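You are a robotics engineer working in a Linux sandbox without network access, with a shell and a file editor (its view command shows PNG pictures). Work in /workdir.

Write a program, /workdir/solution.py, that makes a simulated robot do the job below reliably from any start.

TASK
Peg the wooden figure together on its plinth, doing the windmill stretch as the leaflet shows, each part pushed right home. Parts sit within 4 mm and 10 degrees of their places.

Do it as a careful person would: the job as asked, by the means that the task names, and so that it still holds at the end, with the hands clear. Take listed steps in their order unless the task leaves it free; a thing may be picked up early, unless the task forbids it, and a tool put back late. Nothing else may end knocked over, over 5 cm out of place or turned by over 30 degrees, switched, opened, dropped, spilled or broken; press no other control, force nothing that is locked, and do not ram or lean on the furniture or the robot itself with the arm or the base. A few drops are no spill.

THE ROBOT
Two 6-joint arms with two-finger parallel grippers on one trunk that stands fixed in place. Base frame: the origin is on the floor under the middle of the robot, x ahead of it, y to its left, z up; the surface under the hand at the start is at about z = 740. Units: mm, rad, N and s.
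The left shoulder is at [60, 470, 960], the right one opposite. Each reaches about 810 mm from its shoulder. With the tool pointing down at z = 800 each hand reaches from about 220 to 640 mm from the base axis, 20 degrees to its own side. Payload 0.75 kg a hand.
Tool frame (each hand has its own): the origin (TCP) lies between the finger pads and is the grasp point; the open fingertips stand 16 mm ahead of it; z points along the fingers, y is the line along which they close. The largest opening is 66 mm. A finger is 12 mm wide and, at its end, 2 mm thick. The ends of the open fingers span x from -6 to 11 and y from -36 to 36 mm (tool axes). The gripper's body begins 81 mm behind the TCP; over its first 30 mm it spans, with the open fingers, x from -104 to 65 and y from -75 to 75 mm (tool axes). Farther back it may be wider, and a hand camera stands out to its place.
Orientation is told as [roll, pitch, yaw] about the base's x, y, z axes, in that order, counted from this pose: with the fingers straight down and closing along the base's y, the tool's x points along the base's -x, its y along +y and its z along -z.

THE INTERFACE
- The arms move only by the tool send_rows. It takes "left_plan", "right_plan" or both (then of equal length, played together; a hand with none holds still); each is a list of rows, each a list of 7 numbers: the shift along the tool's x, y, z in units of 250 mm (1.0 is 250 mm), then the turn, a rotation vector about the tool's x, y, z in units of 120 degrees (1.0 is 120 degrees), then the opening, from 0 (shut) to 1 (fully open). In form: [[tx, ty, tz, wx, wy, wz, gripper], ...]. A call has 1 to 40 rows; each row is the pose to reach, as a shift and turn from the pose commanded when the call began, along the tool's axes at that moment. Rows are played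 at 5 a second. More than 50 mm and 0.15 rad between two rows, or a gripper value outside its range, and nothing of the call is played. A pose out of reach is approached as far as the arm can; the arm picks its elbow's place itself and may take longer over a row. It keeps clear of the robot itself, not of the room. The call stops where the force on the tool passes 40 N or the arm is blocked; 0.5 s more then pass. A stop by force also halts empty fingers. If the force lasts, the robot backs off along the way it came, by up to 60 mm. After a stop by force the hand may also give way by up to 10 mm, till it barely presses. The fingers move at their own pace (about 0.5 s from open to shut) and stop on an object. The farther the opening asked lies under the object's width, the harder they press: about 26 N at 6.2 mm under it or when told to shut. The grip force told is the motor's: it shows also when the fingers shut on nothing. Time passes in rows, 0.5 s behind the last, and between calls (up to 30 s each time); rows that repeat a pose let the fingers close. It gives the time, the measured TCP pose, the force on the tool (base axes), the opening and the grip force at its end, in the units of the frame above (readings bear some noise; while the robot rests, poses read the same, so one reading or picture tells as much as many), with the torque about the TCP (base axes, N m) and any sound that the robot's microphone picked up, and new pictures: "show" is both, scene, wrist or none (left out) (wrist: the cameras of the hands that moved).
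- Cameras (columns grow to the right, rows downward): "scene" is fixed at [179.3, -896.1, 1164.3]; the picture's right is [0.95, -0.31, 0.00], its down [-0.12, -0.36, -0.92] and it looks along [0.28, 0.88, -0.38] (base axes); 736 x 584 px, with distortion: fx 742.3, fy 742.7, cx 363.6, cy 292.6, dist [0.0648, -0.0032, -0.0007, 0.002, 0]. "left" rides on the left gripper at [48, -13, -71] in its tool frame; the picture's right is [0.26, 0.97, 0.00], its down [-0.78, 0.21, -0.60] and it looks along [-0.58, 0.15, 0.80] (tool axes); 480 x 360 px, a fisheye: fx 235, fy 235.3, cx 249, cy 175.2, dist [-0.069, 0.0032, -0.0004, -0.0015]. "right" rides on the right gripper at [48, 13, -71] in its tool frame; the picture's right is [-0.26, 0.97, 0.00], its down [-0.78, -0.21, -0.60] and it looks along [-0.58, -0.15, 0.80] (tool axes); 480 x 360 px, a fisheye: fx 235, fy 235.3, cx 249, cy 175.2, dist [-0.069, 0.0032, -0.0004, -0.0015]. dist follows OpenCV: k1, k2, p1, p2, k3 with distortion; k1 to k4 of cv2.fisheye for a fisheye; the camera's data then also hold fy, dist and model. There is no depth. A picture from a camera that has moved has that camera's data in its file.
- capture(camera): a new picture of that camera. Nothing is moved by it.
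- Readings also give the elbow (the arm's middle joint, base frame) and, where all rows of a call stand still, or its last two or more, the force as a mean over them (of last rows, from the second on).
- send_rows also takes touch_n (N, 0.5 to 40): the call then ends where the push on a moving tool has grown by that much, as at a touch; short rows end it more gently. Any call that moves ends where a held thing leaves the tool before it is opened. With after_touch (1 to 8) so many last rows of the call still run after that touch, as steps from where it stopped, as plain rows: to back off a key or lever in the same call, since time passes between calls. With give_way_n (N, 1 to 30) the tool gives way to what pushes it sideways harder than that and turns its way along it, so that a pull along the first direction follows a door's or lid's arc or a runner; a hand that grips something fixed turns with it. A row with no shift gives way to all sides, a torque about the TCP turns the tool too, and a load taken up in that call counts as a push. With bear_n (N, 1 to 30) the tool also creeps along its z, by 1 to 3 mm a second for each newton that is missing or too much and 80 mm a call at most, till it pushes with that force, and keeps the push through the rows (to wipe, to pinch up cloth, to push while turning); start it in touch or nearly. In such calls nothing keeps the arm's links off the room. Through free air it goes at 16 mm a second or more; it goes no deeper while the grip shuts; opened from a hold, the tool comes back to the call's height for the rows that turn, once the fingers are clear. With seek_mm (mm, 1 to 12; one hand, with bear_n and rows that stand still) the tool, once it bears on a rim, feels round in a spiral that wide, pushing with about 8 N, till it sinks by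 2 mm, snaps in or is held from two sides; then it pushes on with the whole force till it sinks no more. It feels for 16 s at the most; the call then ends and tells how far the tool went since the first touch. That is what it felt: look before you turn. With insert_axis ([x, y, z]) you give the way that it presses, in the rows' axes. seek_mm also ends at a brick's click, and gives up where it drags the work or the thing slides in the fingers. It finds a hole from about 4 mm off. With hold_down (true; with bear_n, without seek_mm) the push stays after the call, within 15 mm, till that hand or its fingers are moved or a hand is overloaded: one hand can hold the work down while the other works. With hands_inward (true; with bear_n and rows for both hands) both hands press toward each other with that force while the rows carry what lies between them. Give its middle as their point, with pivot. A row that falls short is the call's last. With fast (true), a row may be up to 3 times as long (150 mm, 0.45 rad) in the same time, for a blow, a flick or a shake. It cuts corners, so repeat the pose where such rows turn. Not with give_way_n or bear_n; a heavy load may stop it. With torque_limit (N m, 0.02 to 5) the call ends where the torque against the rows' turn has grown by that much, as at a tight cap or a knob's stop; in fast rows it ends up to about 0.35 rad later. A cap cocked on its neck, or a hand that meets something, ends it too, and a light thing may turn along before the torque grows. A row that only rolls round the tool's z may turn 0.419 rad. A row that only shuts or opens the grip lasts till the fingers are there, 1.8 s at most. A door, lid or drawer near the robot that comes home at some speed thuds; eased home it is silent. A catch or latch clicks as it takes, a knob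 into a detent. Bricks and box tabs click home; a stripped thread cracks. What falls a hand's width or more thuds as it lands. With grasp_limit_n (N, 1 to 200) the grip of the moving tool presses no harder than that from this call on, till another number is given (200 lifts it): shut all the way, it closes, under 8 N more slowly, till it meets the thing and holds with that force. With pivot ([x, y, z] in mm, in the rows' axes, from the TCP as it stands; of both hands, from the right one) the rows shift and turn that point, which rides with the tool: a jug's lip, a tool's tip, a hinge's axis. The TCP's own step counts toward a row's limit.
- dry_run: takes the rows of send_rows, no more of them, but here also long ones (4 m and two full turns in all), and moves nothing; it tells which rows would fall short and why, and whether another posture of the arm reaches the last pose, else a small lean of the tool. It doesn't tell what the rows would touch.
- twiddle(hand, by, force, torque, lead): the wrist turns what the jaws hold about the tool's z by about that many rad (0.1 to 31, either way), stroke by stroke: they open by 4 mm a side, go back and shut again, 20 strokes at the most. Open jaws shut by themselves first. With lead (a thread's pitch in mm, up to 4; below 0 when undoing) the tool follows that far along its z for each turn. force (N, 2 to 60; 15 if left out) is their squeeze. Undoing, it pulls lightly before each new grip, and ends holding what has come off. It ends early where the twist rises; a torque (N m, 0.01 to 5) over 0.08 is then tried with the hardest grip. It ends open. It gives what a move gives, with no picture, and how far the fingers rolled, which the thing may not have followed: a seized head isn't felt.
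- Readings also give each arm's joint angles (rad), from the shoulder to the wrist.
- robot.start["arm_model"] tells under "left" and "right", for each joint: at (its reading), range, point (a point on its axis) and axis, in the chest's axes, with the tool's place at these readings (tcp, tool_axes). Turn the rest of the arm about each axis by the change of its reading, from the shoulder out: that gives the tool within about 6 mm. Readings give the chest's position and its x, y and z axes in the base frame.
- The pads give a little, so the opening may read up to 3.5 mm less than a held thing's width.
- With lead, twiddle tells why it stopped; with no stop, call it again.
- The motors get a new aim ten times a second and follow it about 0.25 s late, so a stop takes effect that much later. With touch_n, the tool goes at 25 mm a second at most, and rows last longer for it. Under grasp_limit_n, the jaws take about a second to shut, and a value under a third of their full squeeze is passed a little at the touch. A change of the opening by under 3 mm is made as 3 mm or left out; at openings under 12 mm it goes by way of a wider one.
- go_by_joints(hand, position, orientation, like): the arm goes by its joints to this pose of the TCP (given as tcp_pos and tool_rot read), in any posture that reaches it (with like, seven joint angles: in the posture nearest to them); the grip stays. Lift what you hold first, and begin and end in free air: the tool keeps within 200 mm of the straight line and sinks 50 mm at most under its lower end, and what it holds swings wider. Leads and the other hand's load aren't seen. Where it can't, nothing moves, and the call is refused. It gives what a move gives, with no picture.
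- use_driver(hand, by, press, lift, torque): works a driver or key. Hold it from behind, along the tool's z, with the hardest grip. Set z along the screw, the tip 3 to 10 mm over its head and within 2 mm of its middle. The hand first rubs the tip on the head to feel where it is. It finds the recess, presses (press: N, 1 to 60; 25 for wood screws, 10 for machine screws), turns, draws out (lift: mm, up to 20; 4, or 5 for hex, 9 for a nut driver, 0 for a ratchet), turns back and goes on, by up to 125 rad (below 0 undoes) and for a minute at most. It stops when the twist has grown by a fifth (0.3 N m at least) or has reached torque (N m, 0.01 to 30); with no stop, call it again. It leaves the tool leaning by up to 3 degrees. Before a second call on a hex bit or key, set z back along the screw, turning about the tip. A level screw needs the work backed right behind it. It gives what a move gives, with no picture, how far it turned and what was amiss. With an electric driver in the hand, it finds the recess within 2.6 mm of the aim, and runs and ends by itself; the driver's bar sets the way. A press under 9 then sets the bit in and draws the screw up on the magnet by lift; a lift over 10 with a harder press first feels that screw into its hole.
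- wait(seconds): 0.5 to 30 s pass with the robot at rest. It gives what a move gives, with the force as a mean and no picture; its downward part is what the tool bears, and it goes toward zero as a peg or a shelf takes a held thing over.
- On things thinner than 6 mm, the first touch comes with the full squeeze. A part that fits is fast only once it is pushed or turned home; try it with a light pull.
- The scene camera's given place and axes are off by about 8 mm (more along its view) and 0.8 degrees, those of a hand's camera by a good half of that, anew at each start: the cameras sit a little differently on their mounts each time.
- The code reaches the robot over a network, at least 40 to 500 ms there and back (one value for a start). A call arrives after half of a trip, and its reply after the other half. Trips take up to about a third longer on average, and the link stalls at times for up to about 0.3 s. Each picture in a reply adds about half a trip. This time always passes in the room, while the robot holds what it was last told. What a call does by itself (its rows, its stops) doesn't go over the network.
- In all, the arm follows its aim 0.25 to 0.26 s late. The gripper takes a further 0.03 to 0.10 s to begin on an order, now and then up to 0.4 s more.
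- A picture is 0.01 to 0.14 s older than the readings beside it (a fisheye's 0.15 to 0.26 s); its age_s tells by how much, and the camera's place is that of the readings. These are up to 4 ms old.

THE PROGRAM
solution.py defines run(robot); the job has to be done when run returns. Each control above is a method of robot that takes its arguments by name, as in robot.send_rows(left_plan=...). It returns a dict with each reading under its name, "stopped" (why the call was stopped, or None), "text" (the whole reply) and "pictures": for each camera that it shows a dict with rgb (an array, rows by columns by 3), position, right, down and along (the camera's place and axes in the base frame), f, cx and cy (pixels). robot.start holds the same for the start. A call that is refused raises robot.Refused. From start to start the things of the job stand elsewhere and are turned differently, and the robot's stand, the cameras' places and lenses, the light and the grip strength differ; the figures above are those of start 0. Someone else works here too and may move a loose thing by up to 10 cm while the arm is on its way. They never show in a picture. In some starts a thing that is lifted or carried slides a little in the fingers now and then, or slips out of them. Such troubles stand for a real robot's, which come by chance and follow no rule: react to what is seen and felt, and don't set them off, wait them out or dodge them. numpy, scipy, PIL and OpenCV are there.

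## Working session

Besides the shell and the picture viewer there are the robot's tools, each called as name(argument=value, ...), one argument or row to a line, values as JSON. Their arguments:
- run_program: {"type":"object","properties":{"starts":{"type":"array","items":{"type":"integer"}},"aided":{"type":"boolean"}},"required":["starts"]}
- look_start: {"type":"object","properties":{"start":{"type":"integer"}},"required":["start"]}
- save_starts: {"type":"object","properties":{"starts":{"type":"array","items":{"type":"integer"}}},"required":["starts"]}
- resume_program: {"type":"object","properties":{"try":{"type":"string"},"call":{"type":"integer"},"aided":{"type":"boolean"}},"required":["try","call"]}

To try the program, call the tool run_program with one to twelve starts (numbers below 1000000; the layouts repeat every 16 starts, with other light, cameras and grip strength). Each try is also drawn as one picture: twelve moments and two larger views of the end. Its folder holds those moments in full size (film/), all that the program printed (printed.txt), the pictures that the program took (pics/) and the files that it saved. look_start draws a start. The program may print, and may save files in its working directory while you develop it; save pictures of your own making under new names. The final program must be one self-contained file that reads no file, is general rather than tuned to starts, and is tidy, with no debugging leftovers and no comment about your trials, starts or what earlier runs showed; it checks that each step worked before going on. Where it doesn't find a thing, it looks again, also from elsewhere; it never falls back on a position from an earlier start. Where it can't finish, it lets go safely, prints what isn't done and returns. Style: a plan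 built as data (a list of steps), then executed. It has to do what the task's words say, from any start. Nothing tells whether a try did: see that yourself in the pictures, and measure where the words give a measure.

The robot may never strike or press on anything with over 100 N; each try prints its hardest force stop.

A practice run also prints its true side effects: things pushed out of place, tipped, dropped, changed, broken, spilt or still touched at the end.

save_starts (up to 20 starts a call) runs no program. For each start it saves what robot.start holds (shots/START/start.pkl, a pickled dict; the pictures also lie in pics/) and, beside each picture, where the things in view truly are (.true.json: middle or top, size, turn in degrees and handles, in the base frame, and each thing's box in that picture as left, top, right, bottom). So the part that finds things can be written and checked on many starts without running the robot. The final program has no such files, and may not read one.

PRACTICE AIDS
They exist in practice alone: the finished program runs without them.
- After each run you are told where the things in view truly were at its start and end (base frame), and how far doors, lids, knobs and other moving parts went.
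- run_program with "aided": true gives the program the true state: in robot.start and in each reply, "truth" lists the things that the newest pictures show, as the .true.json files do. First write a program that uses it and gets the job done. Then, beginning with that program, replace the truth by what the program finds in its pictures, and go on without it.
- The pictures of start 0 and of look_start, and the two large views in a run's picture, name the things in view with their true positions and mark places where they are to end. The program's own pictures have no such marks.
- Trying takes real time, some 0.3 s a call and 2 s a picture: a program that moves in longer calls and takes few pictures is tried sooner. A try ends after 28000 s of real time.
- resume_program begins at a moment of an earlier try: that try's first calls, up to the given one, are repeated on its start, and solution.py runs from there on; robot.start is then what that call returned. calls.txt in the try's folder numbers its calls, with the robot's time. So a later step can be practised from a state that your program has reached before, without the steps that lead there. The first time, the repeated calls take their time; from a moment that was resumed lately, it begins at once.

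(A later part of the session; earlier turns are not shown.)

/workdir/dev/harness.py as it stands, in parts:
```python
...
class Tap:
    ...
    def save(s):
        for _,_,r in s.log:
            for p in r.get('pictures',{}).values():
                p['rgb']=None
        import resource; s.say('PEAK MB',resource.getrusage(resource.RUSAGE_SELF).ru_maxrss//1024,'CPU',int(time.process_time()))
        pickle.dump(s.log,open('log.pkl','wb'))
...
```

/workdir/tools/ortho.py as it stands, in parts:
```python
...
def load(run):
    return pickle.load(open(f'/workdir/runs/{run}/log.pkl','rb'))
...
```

```bash
cd /workdir; cat dev/job.py
```

```text
from handle import *

# ---------------------------------------------------------------- the job


class Step:
    """Peg a part of this kind at this place on the plinth, on the parts of these earlier steps."""

    def __init__(self, name, kind, place, *below):
        self.name, self.kind, self.place, self.below = name, kind, place, below


STEPS = [
    Step('left shoe', 'shoe', frame([55, 33, 18])),
    Step('right shoe', 'shoe', frame([55, -33, 18])),
    Step('left shin', 'shin', frame([55, 33, 42]), 'left shoe'),
    Step('right shin', 'shin', frame([55, -33, 42]), 'right shoe'),
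    Step('left thigh', 'thigh', frame([55, 33, 108]), 'left shin'),
    Step('right thigh', 'thigh', frame([55, -33, 108]), 'right shin'),
    Step('hip block', 'hip block', frame([55, 0, 178]), 'left thigh', 'right thigh'),
    Step('pegged arm', 'pegged arm', frame([-45, 0, 18])),
    Step('trunk', 'trunk', frame([-45, 0, 152]), 'hip block', 'pegged arm'),
    Step('wristband arm', 'wristband arm', frame([-45, 0, 258]), 'trunk'),
    Step('head', 'head', frame([-45, 0, 152]) @ NECK, 'trunk'),
]
# The parts by which a leaning figure is best pulled upright.
HANDLES = ['pegged arm', 'hip block', 'thigh', 'shin', 'shoe', 'trunk', 'wristband arm', 'head']
MOST_MOVES, MOST_TROUBLES, MOST_REPEATS = 70, 30, 5


class Job:
    """Works through the steps, one carry at a time, from what the world looks like after each."""

    def __init__(self, world):
        self.world, self.built, self.foreseen, self.troubles, self.finished = world, {}, set(), [], False

    def seat(self, step):
        return self.world.plinth.pose @ step.place

    def resting_on(self, step):
        return [each for each in self.built if step.name in each.below]

    def astray(self):
        """The built steps whose parts are not home."""
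        return [step for step, part in self.built.items()
                if part not in self.world.figure() or not is_home(part.kind, part.pose, self.seat(step))]

    def undone(self):
        return [step for step in STEPS if step not in self.built or step in self.astray()]

    def last_step(self, part):
        return [step for step in STEPS if step.kind == part.kind][-1]

    def things_at(self, step, part):
        """What will stand about when this step comes, the part aside."""
        world, earlier = self.world, [each for each in STEPS[:STEPS.index(step)] if each not in self.built]
        used = [thing for thing in world.loose() if thing.kind != step.kind and thing.kind in [each.kind for each in earlier]]
        return standing(world, part, *used) + [Thing(world.belief, each.kind, self.seat(each)) for each in earlier]

    def put_by(self, part, avoid=()):
        """The cost and legs of setting the part down now where it can be fetched at its turn."""
        world, step = self.world, self.last_step(part)
        return plan_carry(world, part, self.seat(step), standing(world, part), self.things_at(step, part), avoid)

    def early_leg(self, step):
        """A carry that fetches a later part out of a corner that the growing figure would shut off, if there is one."""
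        world = self.world
        for part in world.loose():
            last = self.last_step(part)
            if last is not step and part not in self.foreseen:
                self.foreseen.add(part)
                cost, _ = plan_carry(world, part, self.seat(last), self.things_at(last, part))
                if cost > 25:
                    cost_now, legs = self.put_by(part)
                    if cost_now < cost - 3:
                        return legs[0]
        return None

    def next_move(self, step):
        """The next move toward this step: of its own part, or of one that is in the way."""
        world, seat = self.world, self.seat(step)
        parts = world.loose(step.kind)
        if not parts:
            raise Trouble(f'no {step.kind} is to be seen')
        _, legs = min([plan_carry(world, part, seat, standing(world, part)) for part in parts], key=lambda plan: plan[0])
        if legs:
            return legs[0]
        for part in parts:
            move = (plan_righting(world, part, standing(world, part)) or self.clearing_leg(part, seat)
                    or plan_shove(world, part, standing(world, part)))
            if move:
                return move
        raise Trouble(f'there is no way to carry the {step.kind}')

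    def clearing_leg(self, part, seat):
        """A carry of another part that lets this one be fetched, if there is one."""
        world = self.world
        for other in sorted(world.loose(), key=lambda thing: np.linalg.norm(thing.middle - part.middle))[1:6]:
            _, legs = plan_carry(world, part, seat, standing(world, part, other))
            if legs or plan_righting(world, part, standing(world, part, other)):
                avoid = [other.middle, part.middle] + [leg.rest[:3, 3] for leg in legs[:-1]]
                for leg in self.put_by(other, avoid)[1]:
                    return leg
        return None

    def carried_by(self, support, step):
        """Where the part of the step would be if it had swayed with the part that bears it."""
        pose, place = self.built[support].pose, support.place
        height = step.place[2, 3] - place[2, 3]
        return shifted(self.seat(step), (pose - self.seat(support))[:3] @ (0, 0, height, 1))

    def judge(self, views, step, guesses):
        """The pose of the step's part: its seat, unless another fits the views clearly better; None if it is gone."""
        world, part = self.world, self.built[step]
        known, seat = standing(world, part), nearest_spin(part.kind, part.pose, self.seat(step))
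        poses, edges = zip(trace_alone(views, part.kind, seat, doubt(0.7, 0.007), known), refit(world, views, part, guesses))
        at_home, elsewhere = Clues(world, views, known).fit(part.kind, np.array(poses)) + edges
        if at_home > max(0.1, elsewhere - 0.3):
            return seat
        near = np.abs(off_seat(part.kind, poses[1], seat)) < (20, 40, 0.35)
        return poses[1] if elsewhere > 0.4 and near.all() else None

    def inspect(self):
        """Looks closely at what is built, and takes back the steps whose parts have come off."""
        world, views, steps, gone = self.world, [], sorted(self.built, key=STEPS.index), []
        for part in self.built.values():
            part.loosen(doubt(3, 0.03))
        for _ in range(2):
            views += look_at(world, np.mean([part.middle for part in self.built.values()], 0), 300, views)
        for arm in world.arms.values():
            park(world, arm)
        views += world.look('scene')
        tracked = {step: part.pose for step, part in self.built.items()}
        for step in steps:
            self.put_home(step)
        for step in steps:
            swayed = [self.carried_by(each, step) for each in steps if each.name in step.below]
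            pose = self.judge(views, step, [tracked[step], *swayed])
            if pose is None:
                gone.append(step)
            else:
                self.built[step].put(world.plinth, pose, doubt(0.7, 0.01))
        for step in reversed(steps):
            above = self.resting_on(step)
            if any(step in gone or each not in self.astray() for each in above):
                self.put_home(step)
            elif step in gone:
                world.things.remove(self.built.pop(step))
        return views

    def put_home(self, step):
        part = self.built[step]
        part.put(self.world.plinth, nearest_spin(part.kind, part.pose, self.seat(step)), doubt(0.5, 0.007))

    def check(self):
        """Sees whether all parts still stand where they stood, and finds those that do not."""
        world = self.world
        slipped = [step for step, part in self.built.items() if part not in world.things]
        for step in slipped:
            # It may have fallen onto its peg.
            self.built[step] = world.add(step.kind, world.plinth, self.seat(step), doubt(1, 0.01))
        self.built = {step: part for step, part in self.built.items() if part in world.figure()}
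        for part in world.loose():
            part.loosen(doubt([0.3, 0.3, 0], [0, 0, 0.01]))
        views = world.look('scene')
        follow_plinth(world)
        for part in [part for part in world.loose() if world.lacks(part)]:
            world.things.remove(part)
        if slipped or self.astray() or any(map(world.lacks, world.figure())) or len(self.built) == len(STEPS):
            views = self.inspect()
        if missing(world):
            take_stock(world, views)

    def mend(self):
        """Brings home the lowest part that stands proud, or else the leaning figure by a part that it holds together well by."""
        def rank(step):
            proud = off_seat(step.kind, self.built[step].pose, self.seat(step))[0] > 5
            return (0, STEPS.index(step)) if proud else (1, HANDLES.index(step.kind))

        world = self.world
        for step in sorted(self.astray(), key=rank):
            leg = plan_hold(world, self.built[step], standing(world, self.built[step]), HOLDS[step.kind], lambda hold: hold.cost)
            if leg is not None:
                world.failed_grips.append((leg.arm, leg.hold))
                return reseat(world, leg, step.place, not self.resting_on(step))
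        raise Trouble('the figure leans and cannot be reached')

    def advance(self, step):
        world = self.world
        leg = self.early_leg(step) or self.next_move(step)
        if isinstance(leg, Shove):
            return shove(world, leg)
        world.failed_grips.append((leg.arm, leg.hold))
        take(world, leg)
        if leg.final:
            self.built[step] = leg.part
            peg_on(world, leg.arm, step.place)
        elif leg.rest is None:
            put_away(world, leg.arm)
        else:
            set_down(world, leg.arm, leg.rest)
        world.failed_grips.pop()

    def clear_hands(self):
        for arm in self.world.arms.values():
            self.attempt(lambda: clear_hand(self.world, arm)) or self.attempt(lambda: clear_hand(self.world, arm))

    def attempt(self, action):
        """Does something, and tells whether it went without trouble."""
        try:
            action()
            return True
        except (Trouble, self.world.robot.Refused, ValueError) as trouble:
            print(f'trouble: {trouble}')
            self.troubles.append((len(self.built), str(trouble)))
            return False

    def hopeless(self):
        return len(self.troubles) > MOST_TROUBLES or any(self.troubles.count(each) > MOST_REPEATS for each in self.troubles)

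    def move_on(self):
        self.check()
        self.finished = not self.undone()
        if self.astray():
            self.mend()
        elif self.undone():
            self.advance(self.undone()[0])

    def work(self):
        world = self.world
        while not self.hopeless() and not self.attempt(lambda: survey(world)):
            pass
        for _ in range(MOST_MOVES):
            if self.finished or self.hopeless():
                break
            if not self.attempt(self.move_on):
                self.clear_hands()
        if world.board is not None:
            self.clear_hands()
        for arm in world.arms.values():
            if arm.held is not None:
                self.attempt(lambda: let_down(world, arm))


def run(robot):
    job = Job(World(robot))
    job.work()
    print('the figure is built' if job.finished else 'not done: ' + ', '.join(step.name for step in job.undone()))
```

```bash
cd /workdir; cat dev/find.py
```

```text
from holds import *

# ---------------------------------------------------------------- finding the board

BOARD_TOP = 749


def guess_board(views):
    """The rough frame of the kit board: a green oblong with the plinth's black mat on it, and how well it fits."""
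    cell, height = 6, 18
    x, y = np.meshgrid(np.arange(-50, 1050, cell), np.arange(-800, 800, cell), indexing='ij')
    maps = []
    for colour, z in ((GREEN, 0), (BLACK, height)):
        points = np.dstack([x, y, np.full(x.shape, BOARD_TOP + z)])
        cells = [(view, view.cells(view.project(points))) for view in views]
        votes = sum((2 * view.chance[colour][at] - 1) * view.clear[at] for view, at in cells)
        maps.append((votes / np.maximum(1, sum(view.clear[at] for view, at in cells)) ** 0.5).astype(np.float32))
    offsets = np.dstack(np.meshgrid(*[np.arange(-68, 69) * cell] * 2, indexing='ij'))
    best = -np.inf, None
    for yaw in np.radians(np.arange(-180, 180, 5)):
        local = offsets @ rot_z(yaw)[:2, :2]
        beyond = (np.abs(local - BOARD_MIDDLE) - BOARD_HALF).max(-1)
        mat, plinth = (np.abs(local) < (85, 65)).all(-1), (np.abs(local) < (100, 80)).all(-1)
        green = np.where(beyond < 0, 1 - 2.0 * plinth, -0.5 * (beyond < 45))
        fit = (cv2.filter2D(maps[0], -1, green, borderType=cv2.BORDER_CONSTANT)
               + cv2.filter2D(maps[1], -1, 2.0 * mat, borderType=cv2.BORDER_CONSTANT)) / (np.abs(green).sum() + 2 * mat.sum())
        at = np.unravel_index(np.argmax(fit), fit.shape)
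        if fit[at] > best[0]:
            best = fit[at], frame([x[at], y[at], BOARD_TOP], rot_z(yaw))
    return best


# ---------------------------------------------------------------- finding the parts

STANDING = doubt([2.5, 2.5, 0.3], [0.004, 0.004, 0.08])
# How surely a part must have been seen: from afar, after one closer look, and after two.
SURE = (1.15, 1.0, 0.85)
SPECKS = {kind: SHAPES[kind].specks(64) for kind in HOLDS}
PAINTS = {kind: [colour for colour in TINTS if (colours == colour).mean() > 0.2] for kind, (_, _, colours) in SPECKS.items()}


class Clues:
    """How much each pixel of some views speaks for a part of each colour, given the things that are known."""

    def __init__(self, world, views, known):
        self.views, self.maps = views, []
        for view in views:
            gain, free = 2 * view.akin - 1, view.clear.astype(np.float32)
            for thing in known:
                if thing is world.board or not view.covers(thing):
                    continue
                inside = np.zeros_like(view.clear)
                hull = cv2.convexHull(np.rint(view.project(carry(thing.pose, SKINS[thing.kind]))).astype(np.int32))
                cv2.fillConvexPoly(inside, hull, 1)
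                inside = cv2.dilate(inside, np.ones((3, 3))) > 0
                if thing is world.plinth:
                    own = view.chance[[BLACK, BROWN, HAIR]][:, inside].sum(0)
                    gain[:, inside] = np.where(gain[:, inside] > 0, gain[:, inside] * (1 - own), gain[:, inside])
                else:
                    free[inside] *= np.clip(1 - 1.3 * view.akin[PAINTS[thing.kind] + [WOOD]][:, inside].max(0), 0, 1)
            self.maps.append((gain * free, free))

    def hint(self, kind, points):
        """How much the views agree that these points lie inside such a part."""
        votes = 0
        for view, (gain, _) in zip(self.views, self.maps):
            votes = votes + gain[PAINTS[kind]].max(0)[view.cells(view.project(points))]
        return votes

    def fit(self, kind, poses):
        """For each pose, up to 1: how well the part's colours fill its outline and end there."""
        points, normals, colours = SPECKS[kind]
        points, normals = carry(poses, points), normals @ np.swapaxes(poses[:, :3, :3], 1, 2)
        total, seen = 0, 0.4
        for view, (gain, free) in zip(self.views, self.maps):
            eye = view.pose[:3, 3]
            pixel = np.linalg.norm(points[:, :1] - eye, axis=-1) / view.focal[0]
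            facing = (unit(eye - points) * normals).sum(-1)
            share = np.where(facing > -0.1, 0.4 + facing, 0)
            share /= share.sum(1, keepdims=True)
            rim = np.maximum(0, 0.4 - np.abs(facing))
            inner = view.cells(view.project(points - normals * (0.5 + pixel)[..., None]))
            outer = view.cells(view.project(points + normals * (2 + 1.5 * pixel)[..., None]))
            spill = (rim * np.maximum(gain[(colours, *outer)], 0)).sum(1) / (rim.sum(1) + 0.1)
            weight = np.minimum(1, 1.2 / pixel[:, 0])
            total = total + weight * ((share * gain[(colours, *inner)]).sum(1) - 0.8 * spill)
            seen = seen + weight * (share * free[inner]).sum(1)
        return total / seen


def grounded(kind, places):
    """The places, in the board's frame, raised or lowered till the part touches the table, the board or the plinth."""
    points = carry(places, SPECKS[kind][0])
    on_board = (np.abs(points[..., :2] - BOARD_MIDDLE) < BOARD_HALF).all(-1)
    on_plinth = (np.abs(points[..., :2]) < (88, 68)).all(-1)
    ground = np.where(on_plinth, 18, np.where(on_board, 0, -BOARD_THICKNESS))
    return shifted(places, (ground - points[..., 2]).max(1)[:, None] * UP)


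def jostled(kind, poses, mm, rad, rng):
    """The poses, shifted and turned at random about the part's middle."""
    middles = carry(poses, SHAPES[kind].centre)
    R = Rotation.from_rotvec(rng.normal(size=middles.shape) * rad).as_matrix() @ poses[:, :3, :3]
    return frame(middles + rng.normal(size=middles.shape) * mm - R @ SHAPES[kind].centre, R)


def distinct(kind, poses, fits, count, apart):
    """Indices of the best poses, no two of them alike."""
    marks = carry(poses, [(0, 0, 0), (0, 0, 50), (0, 0, 0) if kind in ROUND else (40, 0, 0)]).reshape(len(poses), -1)
    chosen, fits = [], fits.copy()
    while len(chosen) < count and np.isfinite(fits.max()):
        chosen.append(np.argmax(fits))
        fits[np.linalg.norm(marks - marks[chosen[-1]], axis=1) < apart] = -np.inf
    return chosen


def guess_places(world, clues, kind):
    """A few likely poses of such a part, standing or lying anywhere on or beside the board."""
    rng, shape, count = world.rng, SHAPES[kind], 3000
    postures = np.array([np.eye(3)] * 5 + [RESTS[kind][:3, :3], rot_x(np.pi)]
                        + [rot(angle) for rot in (rot_x, rot_y) for angle in (-np.pi / 2, np.pi / 2)])
    heights = np.array([-((shape.points - shape.centre) @ R[2]).min() for R in postures])
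    spots = np.dstack(np.meshgrid(np.arange(-230, 310, 6), np.arange(-450, 451, 6), 0)) + heights[:, None, None, None] * UP
    points = carry(world.board.pose, spots.reshape(-1, 3))
    hints = np.where(points[:, 0] > STAND_FRONT + 30, clues.hint(kind, points), 0).reshape(spots.shape[:-1])
    odds = np.maximum(hints, 0.01).astype(float) ** 3
    odds /= ndimage.gaussian_filter(odds.mean(0), 5) ** 0.6 + 0.01
    picked = np.unravel_index(rng.choice(odds.size, count, p=odds.ravel() / odds.sum()), odds.shape)
    R = rot_z(rng.uniform(0, 2 * np.pi, count)) @ postures[picked[0]]
    places = grounded(kind, frame(spots[picked] - R @ shape.centre, R))
    for keep, size in ((40, 1), (24, 0.7), (14, 0.5), (8, 0.35), (6, 0.25), (4, 0.15), (3, 0)):
        places = places[distinct(kind, places, clues.fit(kind, world.board.pose @ places), keep, 25)]
        if size:
            many = np.repeat(places, 500 // len(places), 0)
            rad = size * np.where(rng.random((len(many), 1)) < 0.5, (0, 0, 0.5), (0.3, 0.3, 0.3))
            places = np.concatenate([places, grounded(kind, jostled(kind, many, 6 * size, rad, rng))])
    return world.board.pose @ places


def trace_alone(views, kind, pose, deviations, known, reach=8):
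    """Fits one part to the edges in views whose cameras are settled; gives its pose and the share of edges found."""
    belief, views = Belief(), [copy.copy(view) for view in views]
    for view in views:
        view.camera = Thing(belief, 'camera', view.pose, doubt(0.3, 0.001))
    part = Thing(belief, kind, pose, deviations)
    traces = belief.absorb(views, [part], [*known, part], reach)
    return part.pose, sum(trace.matches() for trace in traces) / (sum(len(trace.points) for trace in traces) + 15)


def refit(world, views, part, near):
    """Seeks a part close to these poses, and, if held, swung about the fingertips; gives its pose and its share of edges."""
    known = [thing for thing in world.things if thing is not part]
    clues, poses = Clues(world, views, known), np.array(near)
    for size in (1, 0.6, 0.4, 0.25, 0.15):
        many = np.repeat(poses, 600 // len(poses), 0)
        poses = np.concatenate([poses, jostled(part.kind, many, 6 * size, 0.2 * size, world.rng)])
        poses = poses[distinct(part.kind, poses, clues.fit(part.kind, poses), 5, 6)]
    guesses = [*near, *poses]
    if isinstance(part.carrier, Arm):
        swung = part.carrier.pose @ frame(TIP, rot_y(np.arange(-2, 2, 0.05))) @ frame(-TIP) @ part.place
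        guesses.extend(swung[distinct(part.kind, swung, clues.fit(part.kind, swung), 6, 8)])
    return max([trace_alone(views, part.kind, guess, doubt(2.5, 0.06), known, 16) for guess in guesses], key=lambda found: found[1])


def find_part(world, views, kind, known):
    """The best pose for one more such part, how surely it was seen, and how far that pose may be off."""
    clues, found = Clues(world, views, known), []
    for guess in guess_places(world, clues, kind):
        pose, edges = trace_alone(views, kind, guess, doubt(3, 0.1), known)
        deviations, place = doubt(3, 0.08), inverse(world.board.pose) @ pose
        if place[2, 2] > 0.97 and abs(place[2, 3]) < 6:
            upright = frame(place[:3, 3] * (1, 1, 0), rot_z(np.arctan2(place[1, 0], place[0, 0])))
            standing_pose, standing_edges = trace_alone(views, kind, world.board.pose @ upright, STANDING, known)
            if standing_edges > 0.9 * edges:
                pose, edges, deviations = standing_pose, standing_edges, STANDING
        found.append((edges + clues.fit(kind, pose[None])[0], pose, deviations))
    return max(found, key=lambda each: each[0])


# ---------------------------------------------------------------- looking about


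def park(world, arm):
    """Takes the arm aside, to where it hides least of the board from the scene camera."""
    if arm.parked is None:
        spots = np.array([(x, arm.side * y, z) for x, y in ((290, 470), (280, 560), (240, 630), (280, 380)) for z in (1040, 1130)])
        postures = arm.joints_for(frame(spots, DOWN))
        centres, radii = arm.balls(postures, FULL_OPENING)
        eye = world.cameras['scene'].pose[:3, 3]
        targets = [(x, y, z) for x in (-100, 25, 150) for y in (-250, -100, 0, 100, 250) for z in (20, 20 + 200 * (y == 0))]
        rays, centres = unit(carry(world.board.pose, targets) - eye), centres[:, radii > 0] - eye
        hidden = (np.linalg.norm(np.cross(centres[:, :, None], rays), axis=-1) < radii[radii > 0, None]).any(1).sum(1)
        arm.parked = postures[np.argmin(hidden + 0.3 * np.arange(len(spots)) + 99 * (joint_margin(postures) < 0))]
    if way_length(arm.q, arm.parked) > 40:
        travel(world, arm, arm.parked)


def vantage(world, arm, target, earlier, far):
    """A posture from which the hand's camera sees the target from about this far, and from a new side."""
    heading, tilt, reach = (a.ravel() for a in np.meshgrid(np.radians(np.arange(0, 360, 15)), np.radians([15, 28, 40, 50]),
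                                                            np.array([0.85, 1, 1.2]) * far))
    ways = (rot_z(heading) @ rot_y(-tilt)) @ -UP
    R = rot_z(heading) @ rot_y(0.3 - tilt) @ DOWN
    eyes = target - ways * reach[:, None]
    postures = arm.joints_for(frame(eyes - R @ arm.camera.place[:3, 3], R))
    novelty = np.full(len(ways), 0.7)
    for eye in earlier:
        novelty = np.minimum(novelty, np.linalg.norm(ways - unit(target - eye), axis=1))
    costs = (way_length(arm.q, postures) / 4000 + np.abs(reach / far - 1) / 2 + np.abs(tilt - 0.6) / 3
             + np.abs(postures[:, [3, 5]]).sum(1) / 12 - novelty)
    usable = np.flatnonzero(joint_margin(postures) > 0.05)
    for i in usable[np.argsort(costs[usable])]:
        if room_of(world, arm, postures[i:i + 1])[0] >= ROOMY:
            return postures[i]
    return None


def look_over(world, arm, targets, far=360, earlier=()):
    """Views of each of these places from the hand's camera; the belief is corrected by what they show."""
    views = []
    arm.opening_asked = FULL_OPENING
    for target in targets:
        posture = vantage(world, arm, target, [view.pose[:3, 3] for view in [*earlier, *views]], far)
        if posture is not None:
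            travel(world, arm, posture)
            views += world.look(arm.hand, enough=0.8)
    return views


def look_at(world, target, far, earlier):
    """A view of the place from the nearer hand, and from another side than the earlier views."""
    arm = min(world.arms.values(), key=lambda each: np.linalg.norm(each.shoulder - target))
    park(world, world.other(arm))
    return look_over(world, arm, [target], far, earlier)


def locate(world, kind, views, sweeps):
    """Adds one more part of this kind to the world; looks closer at what may be one, and then at the sweeps."""
    sweeps, visited = list(sweeps), []
    while True:
        sure, pose, deviations = find_part(world, views, kind, standing(world))
        middle = carry(pose, SHAPES[kind].centre)
        visits = sum(np.linalg.norm(middle - place) < 50 for place in visited)
        if sure > SURE[min(visits, 2)]:
            return world.add(kind, world.board, pose, deviations)
        if sure > 0.6 and visits < 2 and len(visited) < 6:
            visited.append(middle)
            target, far = middle, 240
        elif sweeps:
            target, far = carry(world.board.pose, sweeps.pop(0)), 320
        else:
            return None
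        views[:] = views[-13:] + look_at(world, target, far, views)


SWEEPS = [(x, y, 20) for x in (-110, 130) for y in (-230, 0, 230)] + [(0, -380, 10), (0, 380, 10)]
# The parts of the kit, the large ones first, so that none is taken for a smaller one.
STOCK = ['trunk', 'hip block', 'pegged arm', 'wristband arm', 'thigh', 'thigh', 'shin', 'shin', 'head', 'shoe', 'shoe']


def missing(world):
    kinds = list(STOCK)
    for thing in world.things[2:]:
        kinds.remove(thing.kind)
    return kinds


def take_stock(world, views, near=None):
    """Finds the parts whose places are not known, looking near this point of the board first."""
    sweeps = SWEEPS if near is None else sorted(SWEEPS, key=lambda sweep: np.linalg.norm(sweep - near))
    for kind in missing(world):
        sure, pose, deviations = find_part(world, views, kind, standing(world))
        if sure > SURE[0]:
            world.add(kind, world.board, pose, deviations)
    for kind in missing(world):
        locate(world, kind, views, sweeps)


def find_board(world):
    """Finds the board and the plinth; where the first pictures do not show them, from other places."""
    pictures = world.robot.start['pictures']
    for y in (250, 450, 120, None):
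        views = [world.view(name, pictures.get(name)) for name in world.cameras]
        fit, pose = guess_board(views)
        if fit > 0.25:
            world.board = world.add('board', None, pose, doubt([18, 18, 3], [1e-4, 1e-4, 0.05]))
            world.plinth = world.add('plinth', world.board, pose, doubt([2, 2, 0.1], [1e-4, 1e-4, 0.02]))
            return world.absorb(views[-1:])
        if y is None:
            raise Trouble('the kit board is not to be seen')
        for arm in world.arms.values():
            world.glide(arm, frame([290, arm.side * y, 1080], DOWN), 30)
        pictures = {}


def follow_plinth(world):
    """Finds the plinth anew if the last look missed it; tells whether it, or the whole board, has been moved."""
    def missed():
        share, count = world.seen(world.plinth)
        return share < 0.35 and count > 40

    views = world.look('scene') if missed() else None
    return missed() and any(world.reconsider(views, thing.slots, doubt([40, 40, 0], [0, 0, 0.15]))
                            for thing in (world.plinth, world.board))


def survey(world):
    """Looks the board over with every camera and finds the parts."""
    if world.board is None:
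        for arm in world.arms.values():
            world.find_fingers(arm)
        find_board(world)
    views = []
    for arm in world.arms.values():
        park(world, world.other(arm))
        views += look_over(world, arm, carry(world.board.pose, [(x, arm.side * y, 20) for x, y in ((-30, 0), (-40, 190), (50, 190))]))
    park(world, arm)
    views += world.look('scene')
    for name, camera in world.cameras.items():
        world.greens[name] = np.median([view.green for view in views if view.camera is camera], 0)
    take_stock(world, views)
```

```bash
cd /workdir; cat tools/build.py tools/ck.py dev/harness.py; ls runs | tail -15; df -h . | tail -1; free -m
```

```text
"""Concatenates the modules into one file."""
import re,sys,os
ORDER=['geom','cam','kit','belief','arm','world','room','holds','find','handle','job']
def build():
    out=[]
    for m in ORDER:
        p=f'/workdir/dev/{m}.py'
        if os.path.exists(p): out.append(re.sub(r'^from (%s) import \*\n+'%'|'.join(ORDER),'',open(p).read(),flags=re.M).strip('\n'))
    return '\n\n\n'.join(out)+'\n'
if __name__=='__main__':
    s=build(); open('/workdir/dev/built.py','w').write(s)
    if 'final' in sys.argv: open('/workdir/solution.py','w').write(s)
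    print(len(s.splitlines()),'lines')
import sys; sys.path[:0]=['/workdir/dev','/workdir/tools']
from harness import *
import glob,collections
class T: pass
def ck(run,n=None):
    fs=sorted(glob.glob(f'/workdir/runs/{run}/ck_*.pkl')); f=fs[-1] if n is None else [x for x in fs if int(x[-7:-4])<=n][-1]
    return restore(T(),f)
def why(w,part,holds,things=None):
    things=things or standing(w,part); cnt=collections.Counter()
    for arm in w.arms.values():
        for h in holds:
            q,c=reach_costs(arm,part.kind,part.pose@SPINS[part.kind]@h.tool,UP)
            for i in np.flatnonzero(np.isfinite(c)):
                P,r=arm.balls(q[i],h.opening); S=surroundings(w,P,r==0)-r-3*(r>0)
                cnt[arm.hand,*[t.kind for t in things if room_from([t],P,r+3*(r>0)).min()<2],*['surr-f']*int(S[:,r==0].min()<2),*['surr-p']*int(S[:,r>0].min()<2)]+=1
    return cnt.most_common(14)
"""Development only: runs the built program with logging."""
import pickle, time, os, sys, traceback, numpy as np, cv2
import built as B
from built import *
KIND={'toy shoe':'shoe','figure shin':'shin','figure thigh':'thigh','hip block':'hip block','pegged arm':'pegged arm','figure trunk':'trunk','wristband arm':'wristband arm','figure head':'head','weighted plinth':'plinth'}
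np.set_printoptions(precision=1,suppress=True,linewidth=200)
class Tap:
    def __init__(s,robot):
        s._r=robot; s.start=robot.start; s.Refused=robot.Refused; s.log=[('start',{},robot.start)]; s.last=robot.start; s.f=open('notes.txt','w'); s.goal=None; s.truth=robot.start.get('truth',[]); s.time=0; s.views=[]; s.world=None
    def __getattr__(s,name):
        def call(**k):
            r=getattr(s._r,name)(**k); s.log.append((name,k,{**r,'pictures':{n:{**p,'rgb':None} for n,p in r.get('pictures',{}).items()}})); s.last=r; s.time=r.get('time',s.time)
            if r.get('truth'): s.truth=r['truth']
            if r.get('stopped'): s.say('   STOP',r['stopped'])
            if name=='send_rows':
                x=[l for l in r['text'].split('\n') if l and not l.startswith(('left','right','chest','time','stop'))]
                if x: s.say('   TEXT',x)
            return r
        return call
    def say(s,*a): print('[%d]'%(len(s.log)-1),*a,file=s.f,flush=True)
    def keep(s,v):
        with open('views.pkl','ab') as f: pickle.dump(v,f)
    def save(s):
        for _,_,r in s.log:
            for p in r.get('pictures',{}).values():
                p['rgb']=None
        import resource; s.say('PEAK MB',resource.getrusage(resource.RUSAGE_SELF).ru_maxrss//1024,'CPU',int(time.process_time()))
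        pickle.dump(s.log,open('log.pkl','wb'))
def truth_pose(t):
    k=KIND[t['name']]; R=rot_z(np.radians(t['yaw']+90))
    p=np.array(t['centre'])-R@(SHAPES[k].centre if k!='trunk' else [38,0,0]); p[2]=t['foot_top_z'][0]
    return frame(p,R)
def overlay(view,traces,s=2):
    im=cv2.resize(view.rgb,None,fx=s,fy=s,interpolation=cv2.INTER_CUBIC)
    edge=cv2.resize(view.clear,None,fx=s,fy=s,interpolation=cv2.INTER_NEAREST); im[cv2.morphologyEx(edge,cv2.MORPH_GRADIENT,np.ones((2,2)))>0]=(0,160,160)
    for t in traces:
        if t.view is not view or not len(t.points): continue
        ok=(np.abs(t.misses())<t.leeway)&(t.worth>.2)
        for u,g in zip(np.rint((view.project(carry(t.thing.pose,t.points))+.5)*s-.5).astype(int),ok):
            cv2.rectangle(im,(int(u[0]),int(u[1])),(int(u[0])+1,int(u[1])+1),(0,255,0) if g else (255,0,255),-1)
    return im
def rel(pose,seat):
    T=inverse(seat)@pose
    return np.r_[T[:3,3],np.degrees([T[0,2],T[1,2],np.arctan2(T[1,0],T[0,0])])]
def true_of(tap,part):
    c=[t for t in tap.truth if KIND.get(t['name'])==part.kind]
    if not c: return ''
    t=min(c,key=lambda t:np.linalg.norm(t['centre']-part.middle)); return 'true %s yaw%d tilt%d foot%d'%(np.array(t['centre']).astype(int),t['yaw']+90,t['tilt'],t['foot_top_z'][0])
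def wrap(owner,name,before=None,after=None):
    old=getattr(owner,name)
    def new(*a,**k):
        if before: before(*a,**k)
        r=old(*a,**k)
        if after: after(r,*a,**k)
        return r
    setattr(owner,name,new)
def instrument(tap):
    os.makedirs('ov',exist_ok=True); S=dict(part=None,goal=None,press=False)
    def state(): 
        p=S['part']
        if p is None: return ''
        s='%s mid%s'%(p.kind,p.middle)
        if S['goal']: s+=' rel%s'%rel(p.pose,S['goal']())
        elif not isinstance(p.carrier,Arm): s+=' tilt%.1f'%np.degrees(np.arccos(min(1,p.pose[2,2])))
        if isinstance(p.carrier,Arm): s+=' grip%s'%(gap(p.place,S['grip'])*[1,1,1,57,57,57])
        return s
    def absorbed(tr,self,views,*a,**k):
        if self is not tap.world.belief or S.get('quiet'): return
        for i,v in enumerate(views):
            if tap.world: tap.keep(dict(call=len(tap.log)-1,camera=[n for n,c in tap.world.cameras.items() if c is v.camera][0],picture={k:(x if k!='rgb' else cv2.imencode('.png',v.rgb)[1].tobytes()) for k,x in v.picture.items()},pose=v.pose,clear=np.packbits(v.clear),green=v.green,things=[(t.kind,t.pose) for t in tap.world.things]))
            cv2.imwrite('ov/%03d_%d.jpg'%(len(tap.log)-1,i),overlay(v,tr,2 if v.fisheye else 1)[...,::-1],[cv2.IMWRITE_JPEG_QUALITY,85])
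        m=' '.join('%d/%d'%(t.matches(),len(t.points)) for t in tr if t.thing is S['part'])
        bad=' '.join('%s:%d/%d'%(t.thing.kind[:6],t.matches(),len(t.points)) for t in tr if t.thing is not S['part'] and len(t.points)>30 and t.matches()<.3*len(t.points))
        tap.say('   look',m,state(),true_of(tap,S['part']) if S['part'] else '','BAD '+bad if bad else '')
    wrap(Belief,'absorb',after=absorbed)
    wrap(View,'__init__',after=lambda r,v,p,*a:setattr(v,'picture',p))
    wrap(World,'__init__',after=lambda r,w,*a:setattr(tap,'world',w))
    def taking(w,leg,*a):
        part=leg.part
        S.update(part=part,goal=None,grip=inverse(leg.spin@leg.hold.tool))
        tap.say('== take',part.kind,leg.arm.hand,'tilt',leg.hold.tilt,'flip'*leg.hold.flip,'at',leg.hold.at,'t=%d'%tap.time,'->','seat' if leg.final else 'any' if leg.rest is None else leg.rest[:3,3])
    wrap(B,'shove',lambda w,p:(S.update(part=p.part,goal=None),tap.say('== SHOVE',p.part.kind,p.arm.hand,p.shift)))
    if os.path.exists('/workdir/dev/drops.txt'):
        odds=eval(open('/workdir/dev/drops.txt').read()); rng=np.random.default_rng(); old_travel=B.travel; done=[]
        def travel(w,arm,goal):
            k=arm.held and arm.held.kind
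            if k and k not in done and len(done)<odds['most'] and rng.random()<odds.get(k,odds['any']):
                done.append(k); P=subdivided(np.array([arm.q,*route(w,arm,goal)]),10,.04); w.move(arm,P[:max(1,int(len(P)*rng.uniform(.15,.9)))][::-3][::-1],26)
                tap.say('INJECT DROP',k,arm.held.middle); w.set_fingers(arm,66); w.set_fingers(arm,0); w.set_fingers(arm,0); raise Trouble('injected')
            old_travel(w,arm,goal)
        B.travel=travel
    wrap(B,'grasp',taking,lambda r,w,leg,*a:tap.say('   holds',leg.arm.opening,'grip',[x[2][leg.arm.hand+'_grip_force'] for x in tap.log[-3:] if x[0]=='send_rows']))
    wrap(B,'bring_over',lambda w,arm,goal,*a:(S.update(goal=goal),tap.say(' - bring')))
    wrap(B,'lower',lambda w,arm,*a,**k:S.update(free=arm.force),lambda r,w,arm,pose,h:tap.say('   LOWER',h,'-> %.1f'%r,mouth_from(arm.held,pose)[:2],'F',arm.force-S['free'],state()))
    wrap(World,'inch',lambda w,arm,goal,*a:S.update(q=arm.q),lambda r,w,arm,goal,*a:tap.say('   inch',gap(arm.pose,goal)*[1,1,1,57,57,57],'dq',(arm.q-S['q'])*1000,'ov%.1f'%overload(arm.q,arm.held and arm.held.kind)))
    wrap(B,'push_home',after=lambda r,*a:tap.say('   PUSH',r))
    wrap(B,'put_away',lambda *a:tap.say('PUT AWAY'))
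    wrap(Job,'judge',after=lambda r,j,v,s,g:(r is None or not is_home(s.kind,r,j.seat(s))) and tap.say('   judge',s.name,None if r is None else rel(r,j.seat(s))))
    wrap(B,'let_go',lambda *a:tap.say(' - let go'),lambda r,w,*a:tap.say('   plinth',rel(w.plinth.pose,w.board.pose),true_of(tap,w.plinth)))
    wrap(B,'find_part',after=lambda r,w,views,kind,*a:tap.say('   find',kind,'%.2f'%r[0],len(views),'views',carry(r[1],SHAPES[kind].centre),'tilt %.0f'%np.degrees(np.arccos(min(1,r[1][2,2]))),true_of(tap,Thing(None,kind,r[1]))))
    wrap(World,'reconsider',lambda w,v,*a:S.update(was=inverse(w.plinth.pose)@v[0].pose,quiet=True),lambda r,w,v,s,d:(S.update(quiet=False),r and tap.say('   RECONSIDER',len(d),gap(inverse(w.plinth.pose)@v[0].pose,S['was'])*[1,1,1,57,57,57],'%.2f %d'%w.seen(w.plinth),state())))
    wrap(B,'refit',after=lambda r,*a:tap.say('   REFIT %.2f'%r[1]))
    wrap(Job,'inspect',lambda j:tap.say('INSPECT'),lambda r,j:[tap.say('   built',s.name,rel(p.pose,j.seat(s))[:5],true_of(tap,p)) for s,p in j.built.items() if np.abs(rel(p.pose,j.seat(s))[:5]).max()>1.5])
    wrap(B,'reseat',lambda *a:tap.say('RESEAT'))
    wrap(B,'watch_neck',after=lambda r,w,arm:tap.say('   neck',rel(arm.held.pose,r)[:5],'sway',(inverse(w.plinth.pose)@r-STEPS[-1].place)[:3,3]))
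    wrap(Trouble,'__init__',lambda e,m:tap.say('TROUBLE',m))
    B.print=lambda *a:(tap.say(traceback.format_exc()) if sys.exc_info()[0] not in (None,Trouble) else 0, 'trouble' in a[0] or print(*a))
    wrap(Job,'check',lambda *a:S.update(part=None,goal=None))
    wrap(B,'plan_carry',lambda *a:S.update(t=time.process_time()),lambda r,w,part,*a:(r[0]>25 or time.process_time()-S['t']>5) and tap.say('   plan',part.kind,'%.0f'%r[0],len(r[1]),'legs','%.0fs'%(time.process_time()-S['t'])))
    return S
def named():
    N={('shape',k):v for k,v in SHAPES.items()}
    N.update({('step',i):s for i,s in enumerate(STEPS)})
    return N
def checkpoint(tap,job):
    N={id(v):k for k,v in named().items()}; N[id(tap)]=('tap',)
    job.world.traces=[]
    with open('ck_%03d.pkl'%(len(tap.log)-1+tap.first),'wb') as f:
        p=pickle.Pickler(f); p.persistent_id=lambda o:N.get(id(o)); p.dump(job)
def restore(tap,path):
    N=named(); N['tap',]=tap
    u=pickle.Unpickler(open(path,'rb')); u.persistent_load=lambda k:N[k]; job=u.load(); tap.world=job.world
    return job
def run_logged(robot):
    tap=Tap(robot); instrument(tap); tap.first=0
    wrap(Job,'check',lambda job,*a:checkpoint(tap,job))
    try:
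        if os.path.exists('/workdir/dev/raw.py'): exec(open('/workdir/dev/raw.py').read(),dict(vars(B),tap=tap))
        elif robot.start.get('time',1)>0 and os.path.exists('/workdir/dev/resume.txt'):
            path=open('/workdir/dev/resume.txt').read().strip(); n=int(path[-7:-4]); tap.log+=[('skip',{},{})]*n
            job=restore(tap,path); hook='/workdir/dev/hook.py'
            if os.path.exists(hook): exec(open(hook).read(),dict(vars(B),**dict(B=B,os=os,true_of=true_of,rel=rel,job=job,world=job.world,tap=tap)))
            else: B.survey=lambda w:0; job.work(); print([s.name for s in job.undone()])
        elif os.path.exists('/workdir/dev/hook.py'):
            world=World(tap); job=Job(world); survey(world); exec(open('/workdir/dev/hook.py').read(),dict(vars(B),**dict(B=B,os=os,true_of=true_of,rel=rel,job=job,world=world,tap=tap)))
        else: B.run(tap)
    except Exception: tap.say(traceback.format_exc()); print('FAILED')
    finally: tap.save()

def load_views(path):
    out=[]
    with open(path,'rb') as f:
        while f.peek(1):
            v=pickle.load(f); out+=v if isinstance(v,list) else [v]
    return out
030_start33
031_start39
032_start32
032_start34
033_start49
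033_start51
033_start53
033_start54
033_start57
033_start58
033_start59
033_start60
033_start62
033_start63
034_start59
/dev/vda        252G  8.0G   74G  10% /
               total        used        free      shared  buff/cache   available
Mem:            3984         345        3345          13         536        3639
Swap:              0           0           0
```

```bash
cd /workdir; python3 - <<'E'
import json,glob
for s in (11,14,7,0):
    fs=glob.glob(f'shots/{s}/pics/*scene*.true.json')+glob.glob(f'shots/{s}/*scene*.true.json')
    d=json.load(open(fs[0]))
    print(s,fs[0])
    for t in (d if isinstance(d,list) else d.get('things',d)):
        if s==11 or 'leaflet' in t['name'] or 'thigh' in t['name'] or 'plinth' in t['name']: print('  ',{k:v for k,v in t.items() if k not in('box',)})
E
ls shots/11 shots/11/pics
```

```text
11 shots/11/pics/000_scene.true.json
   {'name': 'toy shoe', 'centre': [390.0, 98.0, 766.0], 'size': [30.0, 62.0, 35.0], 'yaw': 174.0, 'tilt': 0, 'foot_top_z': [749.0, 784.0]}
   {'name': 'toy shoe', 'centre': [486.0, -424.0, 766.0], 'size': [30.0, 62.0, 35.0], 'yaw': -61.0, 'tilt': 0, 'foot_top_z': [749.0, 784.0]}
   {'name': 'figure shin', 'centre': [279.0, -247.0, 787.0], 'size': [31.0, 31.0, 77.0], 'yaw': -169.0, 'tilt': 0, 'foot_top_z': [749.0, 826.0]}
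   {'name': 'figure shin', 'centre': [401.0, -285.0, 787.0], 'size': [31.0, 31.0, 77.0], 'yaw': -38.0, 'tilt': 0, 'foot_top_z': [749.0, 826.0]}
   {'name': 'figure thigh', 'centre': [649.0, 89.0, 759.0], 'size': [41.0, 41.0, 81.0], 'yaw': -86.0, 'tilt': 84, 'foot_top_z': [726.0, 791.0]}
   {'name': 'figure thigh', 'centre': [267.0, -318.0, 789.0], 'size': [41.0, 41.0, 81.0], 'yaw': -88.0, 'tilt': 0, 'foot_top_z': [749.0, 830.0]}
   {'name': 'hip block', 'centre': [550.0, -320.0, 771.0], 'size': [112.0, 48.0, 45.0], 'yaw': -90.0, 'tilt': 0, 'foot_top_z': [749.0, 794.0]}
   {'name': 'pegged arm', 'centre': [550.0, 90.0, 821.0], 'size': [27.0, 27.0, 145.0], 'yaw': -90.0, 'tilt': 0, 'foot_top_z': [749.0, 894.0]}
   {'name': 'figure trunk', 'centre': [498.0, 0.0, 807.0], 'size': [84.0, 169.0, 117.0], 'yaw': -90.0, 'tilt': 0, 'foot_top_z': [749.0, 866.0]}
   {'name': 'wristband arm', 'centre': [560.0, -430.0, 813.0], 'size': [26.0, 26.0, 128.0], 'yaw': -90.0, 'tilt': 0, 'foot_top_z': [749.0, 877.0]}
   {'name': 'figure head', 'centre': [357.0, -343.0, 780.0], 'size': [43.0, 43.0, 62.0], 'yaw': 95.0, 'tilt': 0, 'foot_top_z': [749.0, 811.0]}
   {'name': 'weighted plinth', 'centre': [410.0, -175.0, 763.0], 'size': [150.0, 190.0, 29.0], 'yaw': -90.0, 'tilt': 0, 'foot_top_z': [749.0, 778.0]}
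   {'name': 'figure kit board', 'centre': [435.0, -175.0, 778.0], 'size': [600.0, 340.0, 76.0], 'yaw': -90.0, 'tilt': 0, 'foot_top_z': [740.0, 816.0]}
   {'name': 'figure leaflet', 'centre': [742.0, -225.0, 873.0], 'size': [420.0, 193.0, 265.0], 'yaw': -92.0, 'tilt': 0, 'foot_top_z': [740.0, 1005.0]}
   {'name': 'kneading disc', 'centre': [438.0, -575.0, 751.0], 'size': [86.0, 86.0, 22.0], 'yaw': -90.0, 'tilt': 0, 'foot_top_z': [740.0, 762.0]}
   {'name': 'idler gear', 'centre': [545.0, -560.0, 750.0], 'size': [34.0, 34.0, 21.0], 'yaw': -90.0, 'tilt': 0, 'foot_top_z': [740.0, 761.0]}
14 shots/14/pics/000_scene.true.json
   {'name': 'figure thigh', 'centre': [478.0, 150.0, 789.0], 'size': [41.0, 41.0, 81.0], 'yaw': -25.0, 'tilt': 0, 'foot_top_z': [749.0, 830.0]}
   {'name': 'figure thigh', 'centre': [374.0, -492.0, 759.0], 'size': [41.0, 41.0, 81.0], 'yaw': -7.0, 'tilt': 84, 'foot_top_z': [726.0, 792.0]}
   {'name': 'weighted plinth', 'centre': [410.0, -125.0, 763.0], 'size': [150.0, 190.0, 29.0], 'yaw': -90.0, 'tilt': 0, 'foot_top_z': [749.0, 778.0]}
7 shots/7/pics/000_scene.true.json
   {'name': 'figure thigh', 'centre': [357.0, 80.0, 789.0], 'size': [41.0, 41.0, 81.0], 'yaw': -5.0, 'tilt': 0, 'foot_top_z': [749.0, 830.0]}
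   {'name': 'figure thigh', 'centre': [702.0, -349.0, 776.0], 'size': [41.0, 41.0, 81.0], 'yaw': -104.0, 'tilt': 53, 'foot_top_z': [730.0, 822.0]}
0 shots/0/pics/000_scene.true.json
   {'name': 'figure thigh', 'centre': [309.0, 50.0, 789.0], 'size': [41.0, 41.0, 81.0], 'yaw': -121.0, 'tilt': 0, 'foot_top_z': [749.0, 830.0]}
   {'name': 'figure thigh', 'centre': [510.0, -402.0, 789.0], 'size': [41.0, 41.0, 81.0], 'yaw': -13.0, 'tilt': 0, 'foot_top_z': [749.0, 830.0]}
   {'name': 'weighted plinth', 'centre': [410.0, -125.0, 763.0], 'size': [150.0, 190.0, 29.0], 'yaw': -90.0, 'tilt': 0, 'foot_top_z': [749.0, 778.0]}
   {'name': 'figure leaflet', 'centre': [761.0, -218.0, 873.0], 'size': [420.0, 193.0, 265.0], 'yaw': -99.0, 'tilt': 0, 'foot_top_z': [740.0, 1005.0]}
shots/11:
pics
start.pkl

shots/11/pics:
000_left.json
000_left.png
000_left.true.json
000_right.json
000_right.png
000_right.true.json
000_scene.json
000_scene.png
000_scene.true.json
```

look_start(
  start=11,
)

```text
time: 0.0
left_tcp_pos: [382.9, 632.4, 953.2]
left_tool_rot: [-0.016, 0.03, 0.0]
left_wrist_force: [0.0, -0.6, -0.2]
left_torque: [0.0, 0.03, -0.01]
left_gripper_width: 66.1
left_grip_force: 0.1
left_joint angles: [-0.466, 0.087, 0.0, 1.826, 0.0, 1.264, -0.466]
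left_elbow: [137.1, 507.9, 1253.9]
right_tcp_pos: [422.6, -288.7, 1019.2]
right_tool_rot: [-0.005, 0.009, 0.004]
right_wrist_force: [0.7, -0.2, 0.1]
right_torque: [-0.02, 0.02, 0.01]
right_gripper_width: 66.1
right_grip_force: 0.0
right_joint angles: [0.464, 0.168, 0.0, 1.494, -0.002, 1.492, 0.461]
right_elbow: [157.0, -421.1, 1245.9]
chest position: [0.1, 0.0, 959.9]
chest axes: [[1.0, 0.0, 0.0], [0.0, 1.0, 0.0], [0.0, 0.0, 1.0]]
pictures: runs/035_start11/pics/000_scene.png, runs/035_start11/pics/000_right.png, runs/035_start11/pics/000_left.png
```

```bash
cd /workdir; python3 -c "
from PIL import Image
im=Image.open('runs/035_start11/pics/000_scene.png'); print(im.size); im.resize((im.width*2,im.height*2),Image.LANCZOS).save('view/s11.png')"; ls runs/034_start59 runs/033_start59 | head -50
```

```text
(736, 584)
runs/033_start59:
calls.txt
ck_020.pkl
ck_073.pkl
ck_115.pkl
ck_157.pkl
ck_193.pkl
ck_233.pkl
ck_235.pkl
ck_236.pkl
ck_237.pkl
ck_238.pkl
ck_239.pkl
film
film.png
log.pkl
notes.txt
ov
pics
printed.txt
solution.py
views.pkl

runs/034_start59:
pics
```

View /workdir/view/s11.png

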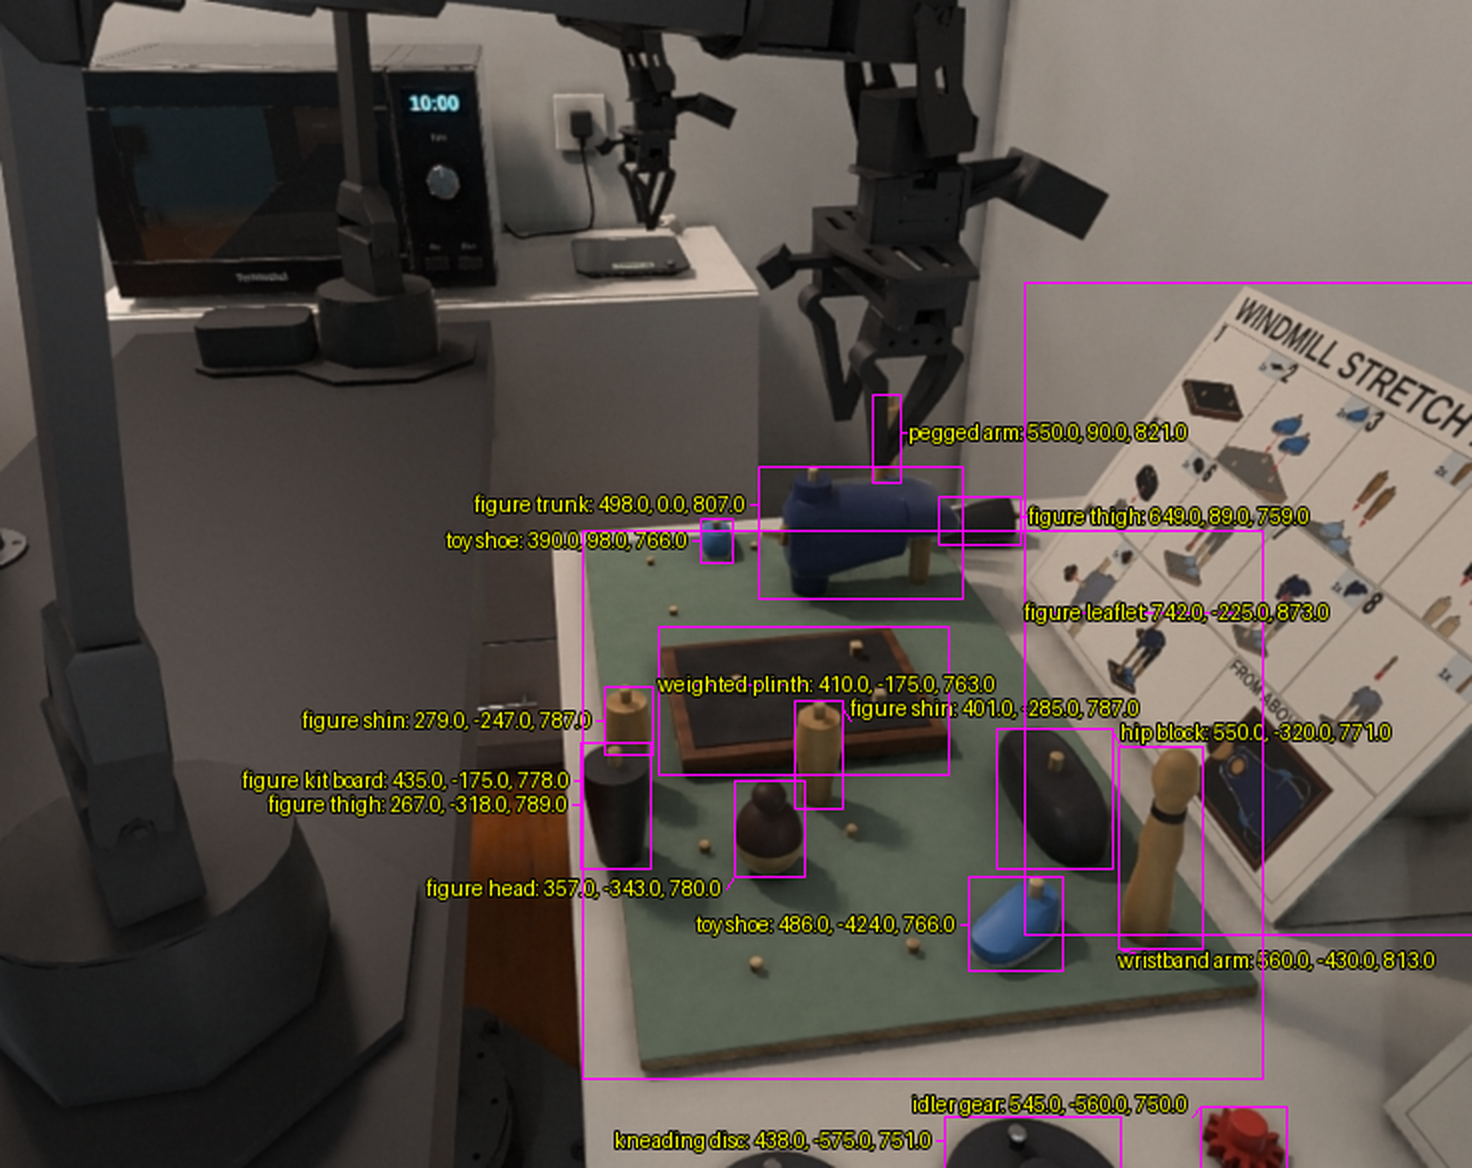

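```bash
cd /workdir; python3 - <<'E'
import json,glob,numpy as np
for s in range(16):
    T={}
    for f in glob.glob(f'shots/{s}/pics/*.true.json'):
        d=json.load(open(f))
        for t in (d if isinstance(d,list) else d.get('things',d)): T[t['name'],tuple(t['centre'])]=t
    p=[t for t in T.values() if 'plinth' in t['name']][0]['centre']
    print(s,p[:2],[(t['name'][-9:],(np.array(t['centre'])-p)[:2].astype(int).tolist(),t['yaw']+90,t['size'] if s<2 or 'leafl' not in t['name'] else '') for t in T.values() if not any(k in t['name'] for k in ('shoe','shin','thigh','hip','arm','trunk','head','plinth','kit board'))])
E
```

```text
0 [410.0, -125.0] [('e leaflet', [351, -93], -9.0, [420.0, 193.0, 265.0]), ('ding disc', [-90, -400], 0.0, [86.0, 86.0, 22.0]), ('ding disc', [28, -400], 0.0, [86.0, 86.0, 22.0])]
1 [510.0, -125.0] []
2 [410.0, -175.0] [('ding disc', [28, -400], 0.0, [86.0, 86.0, 22.0]), ('ding disc', [-90, -400], 0.0, [86.0, 86.0, 22.0]), ('e leaflet', [357, 63], 12.0, '')]Traceback (most recent call last):
  File "<stdin>", line 7, in <module>
IndexError: list index out of range
```

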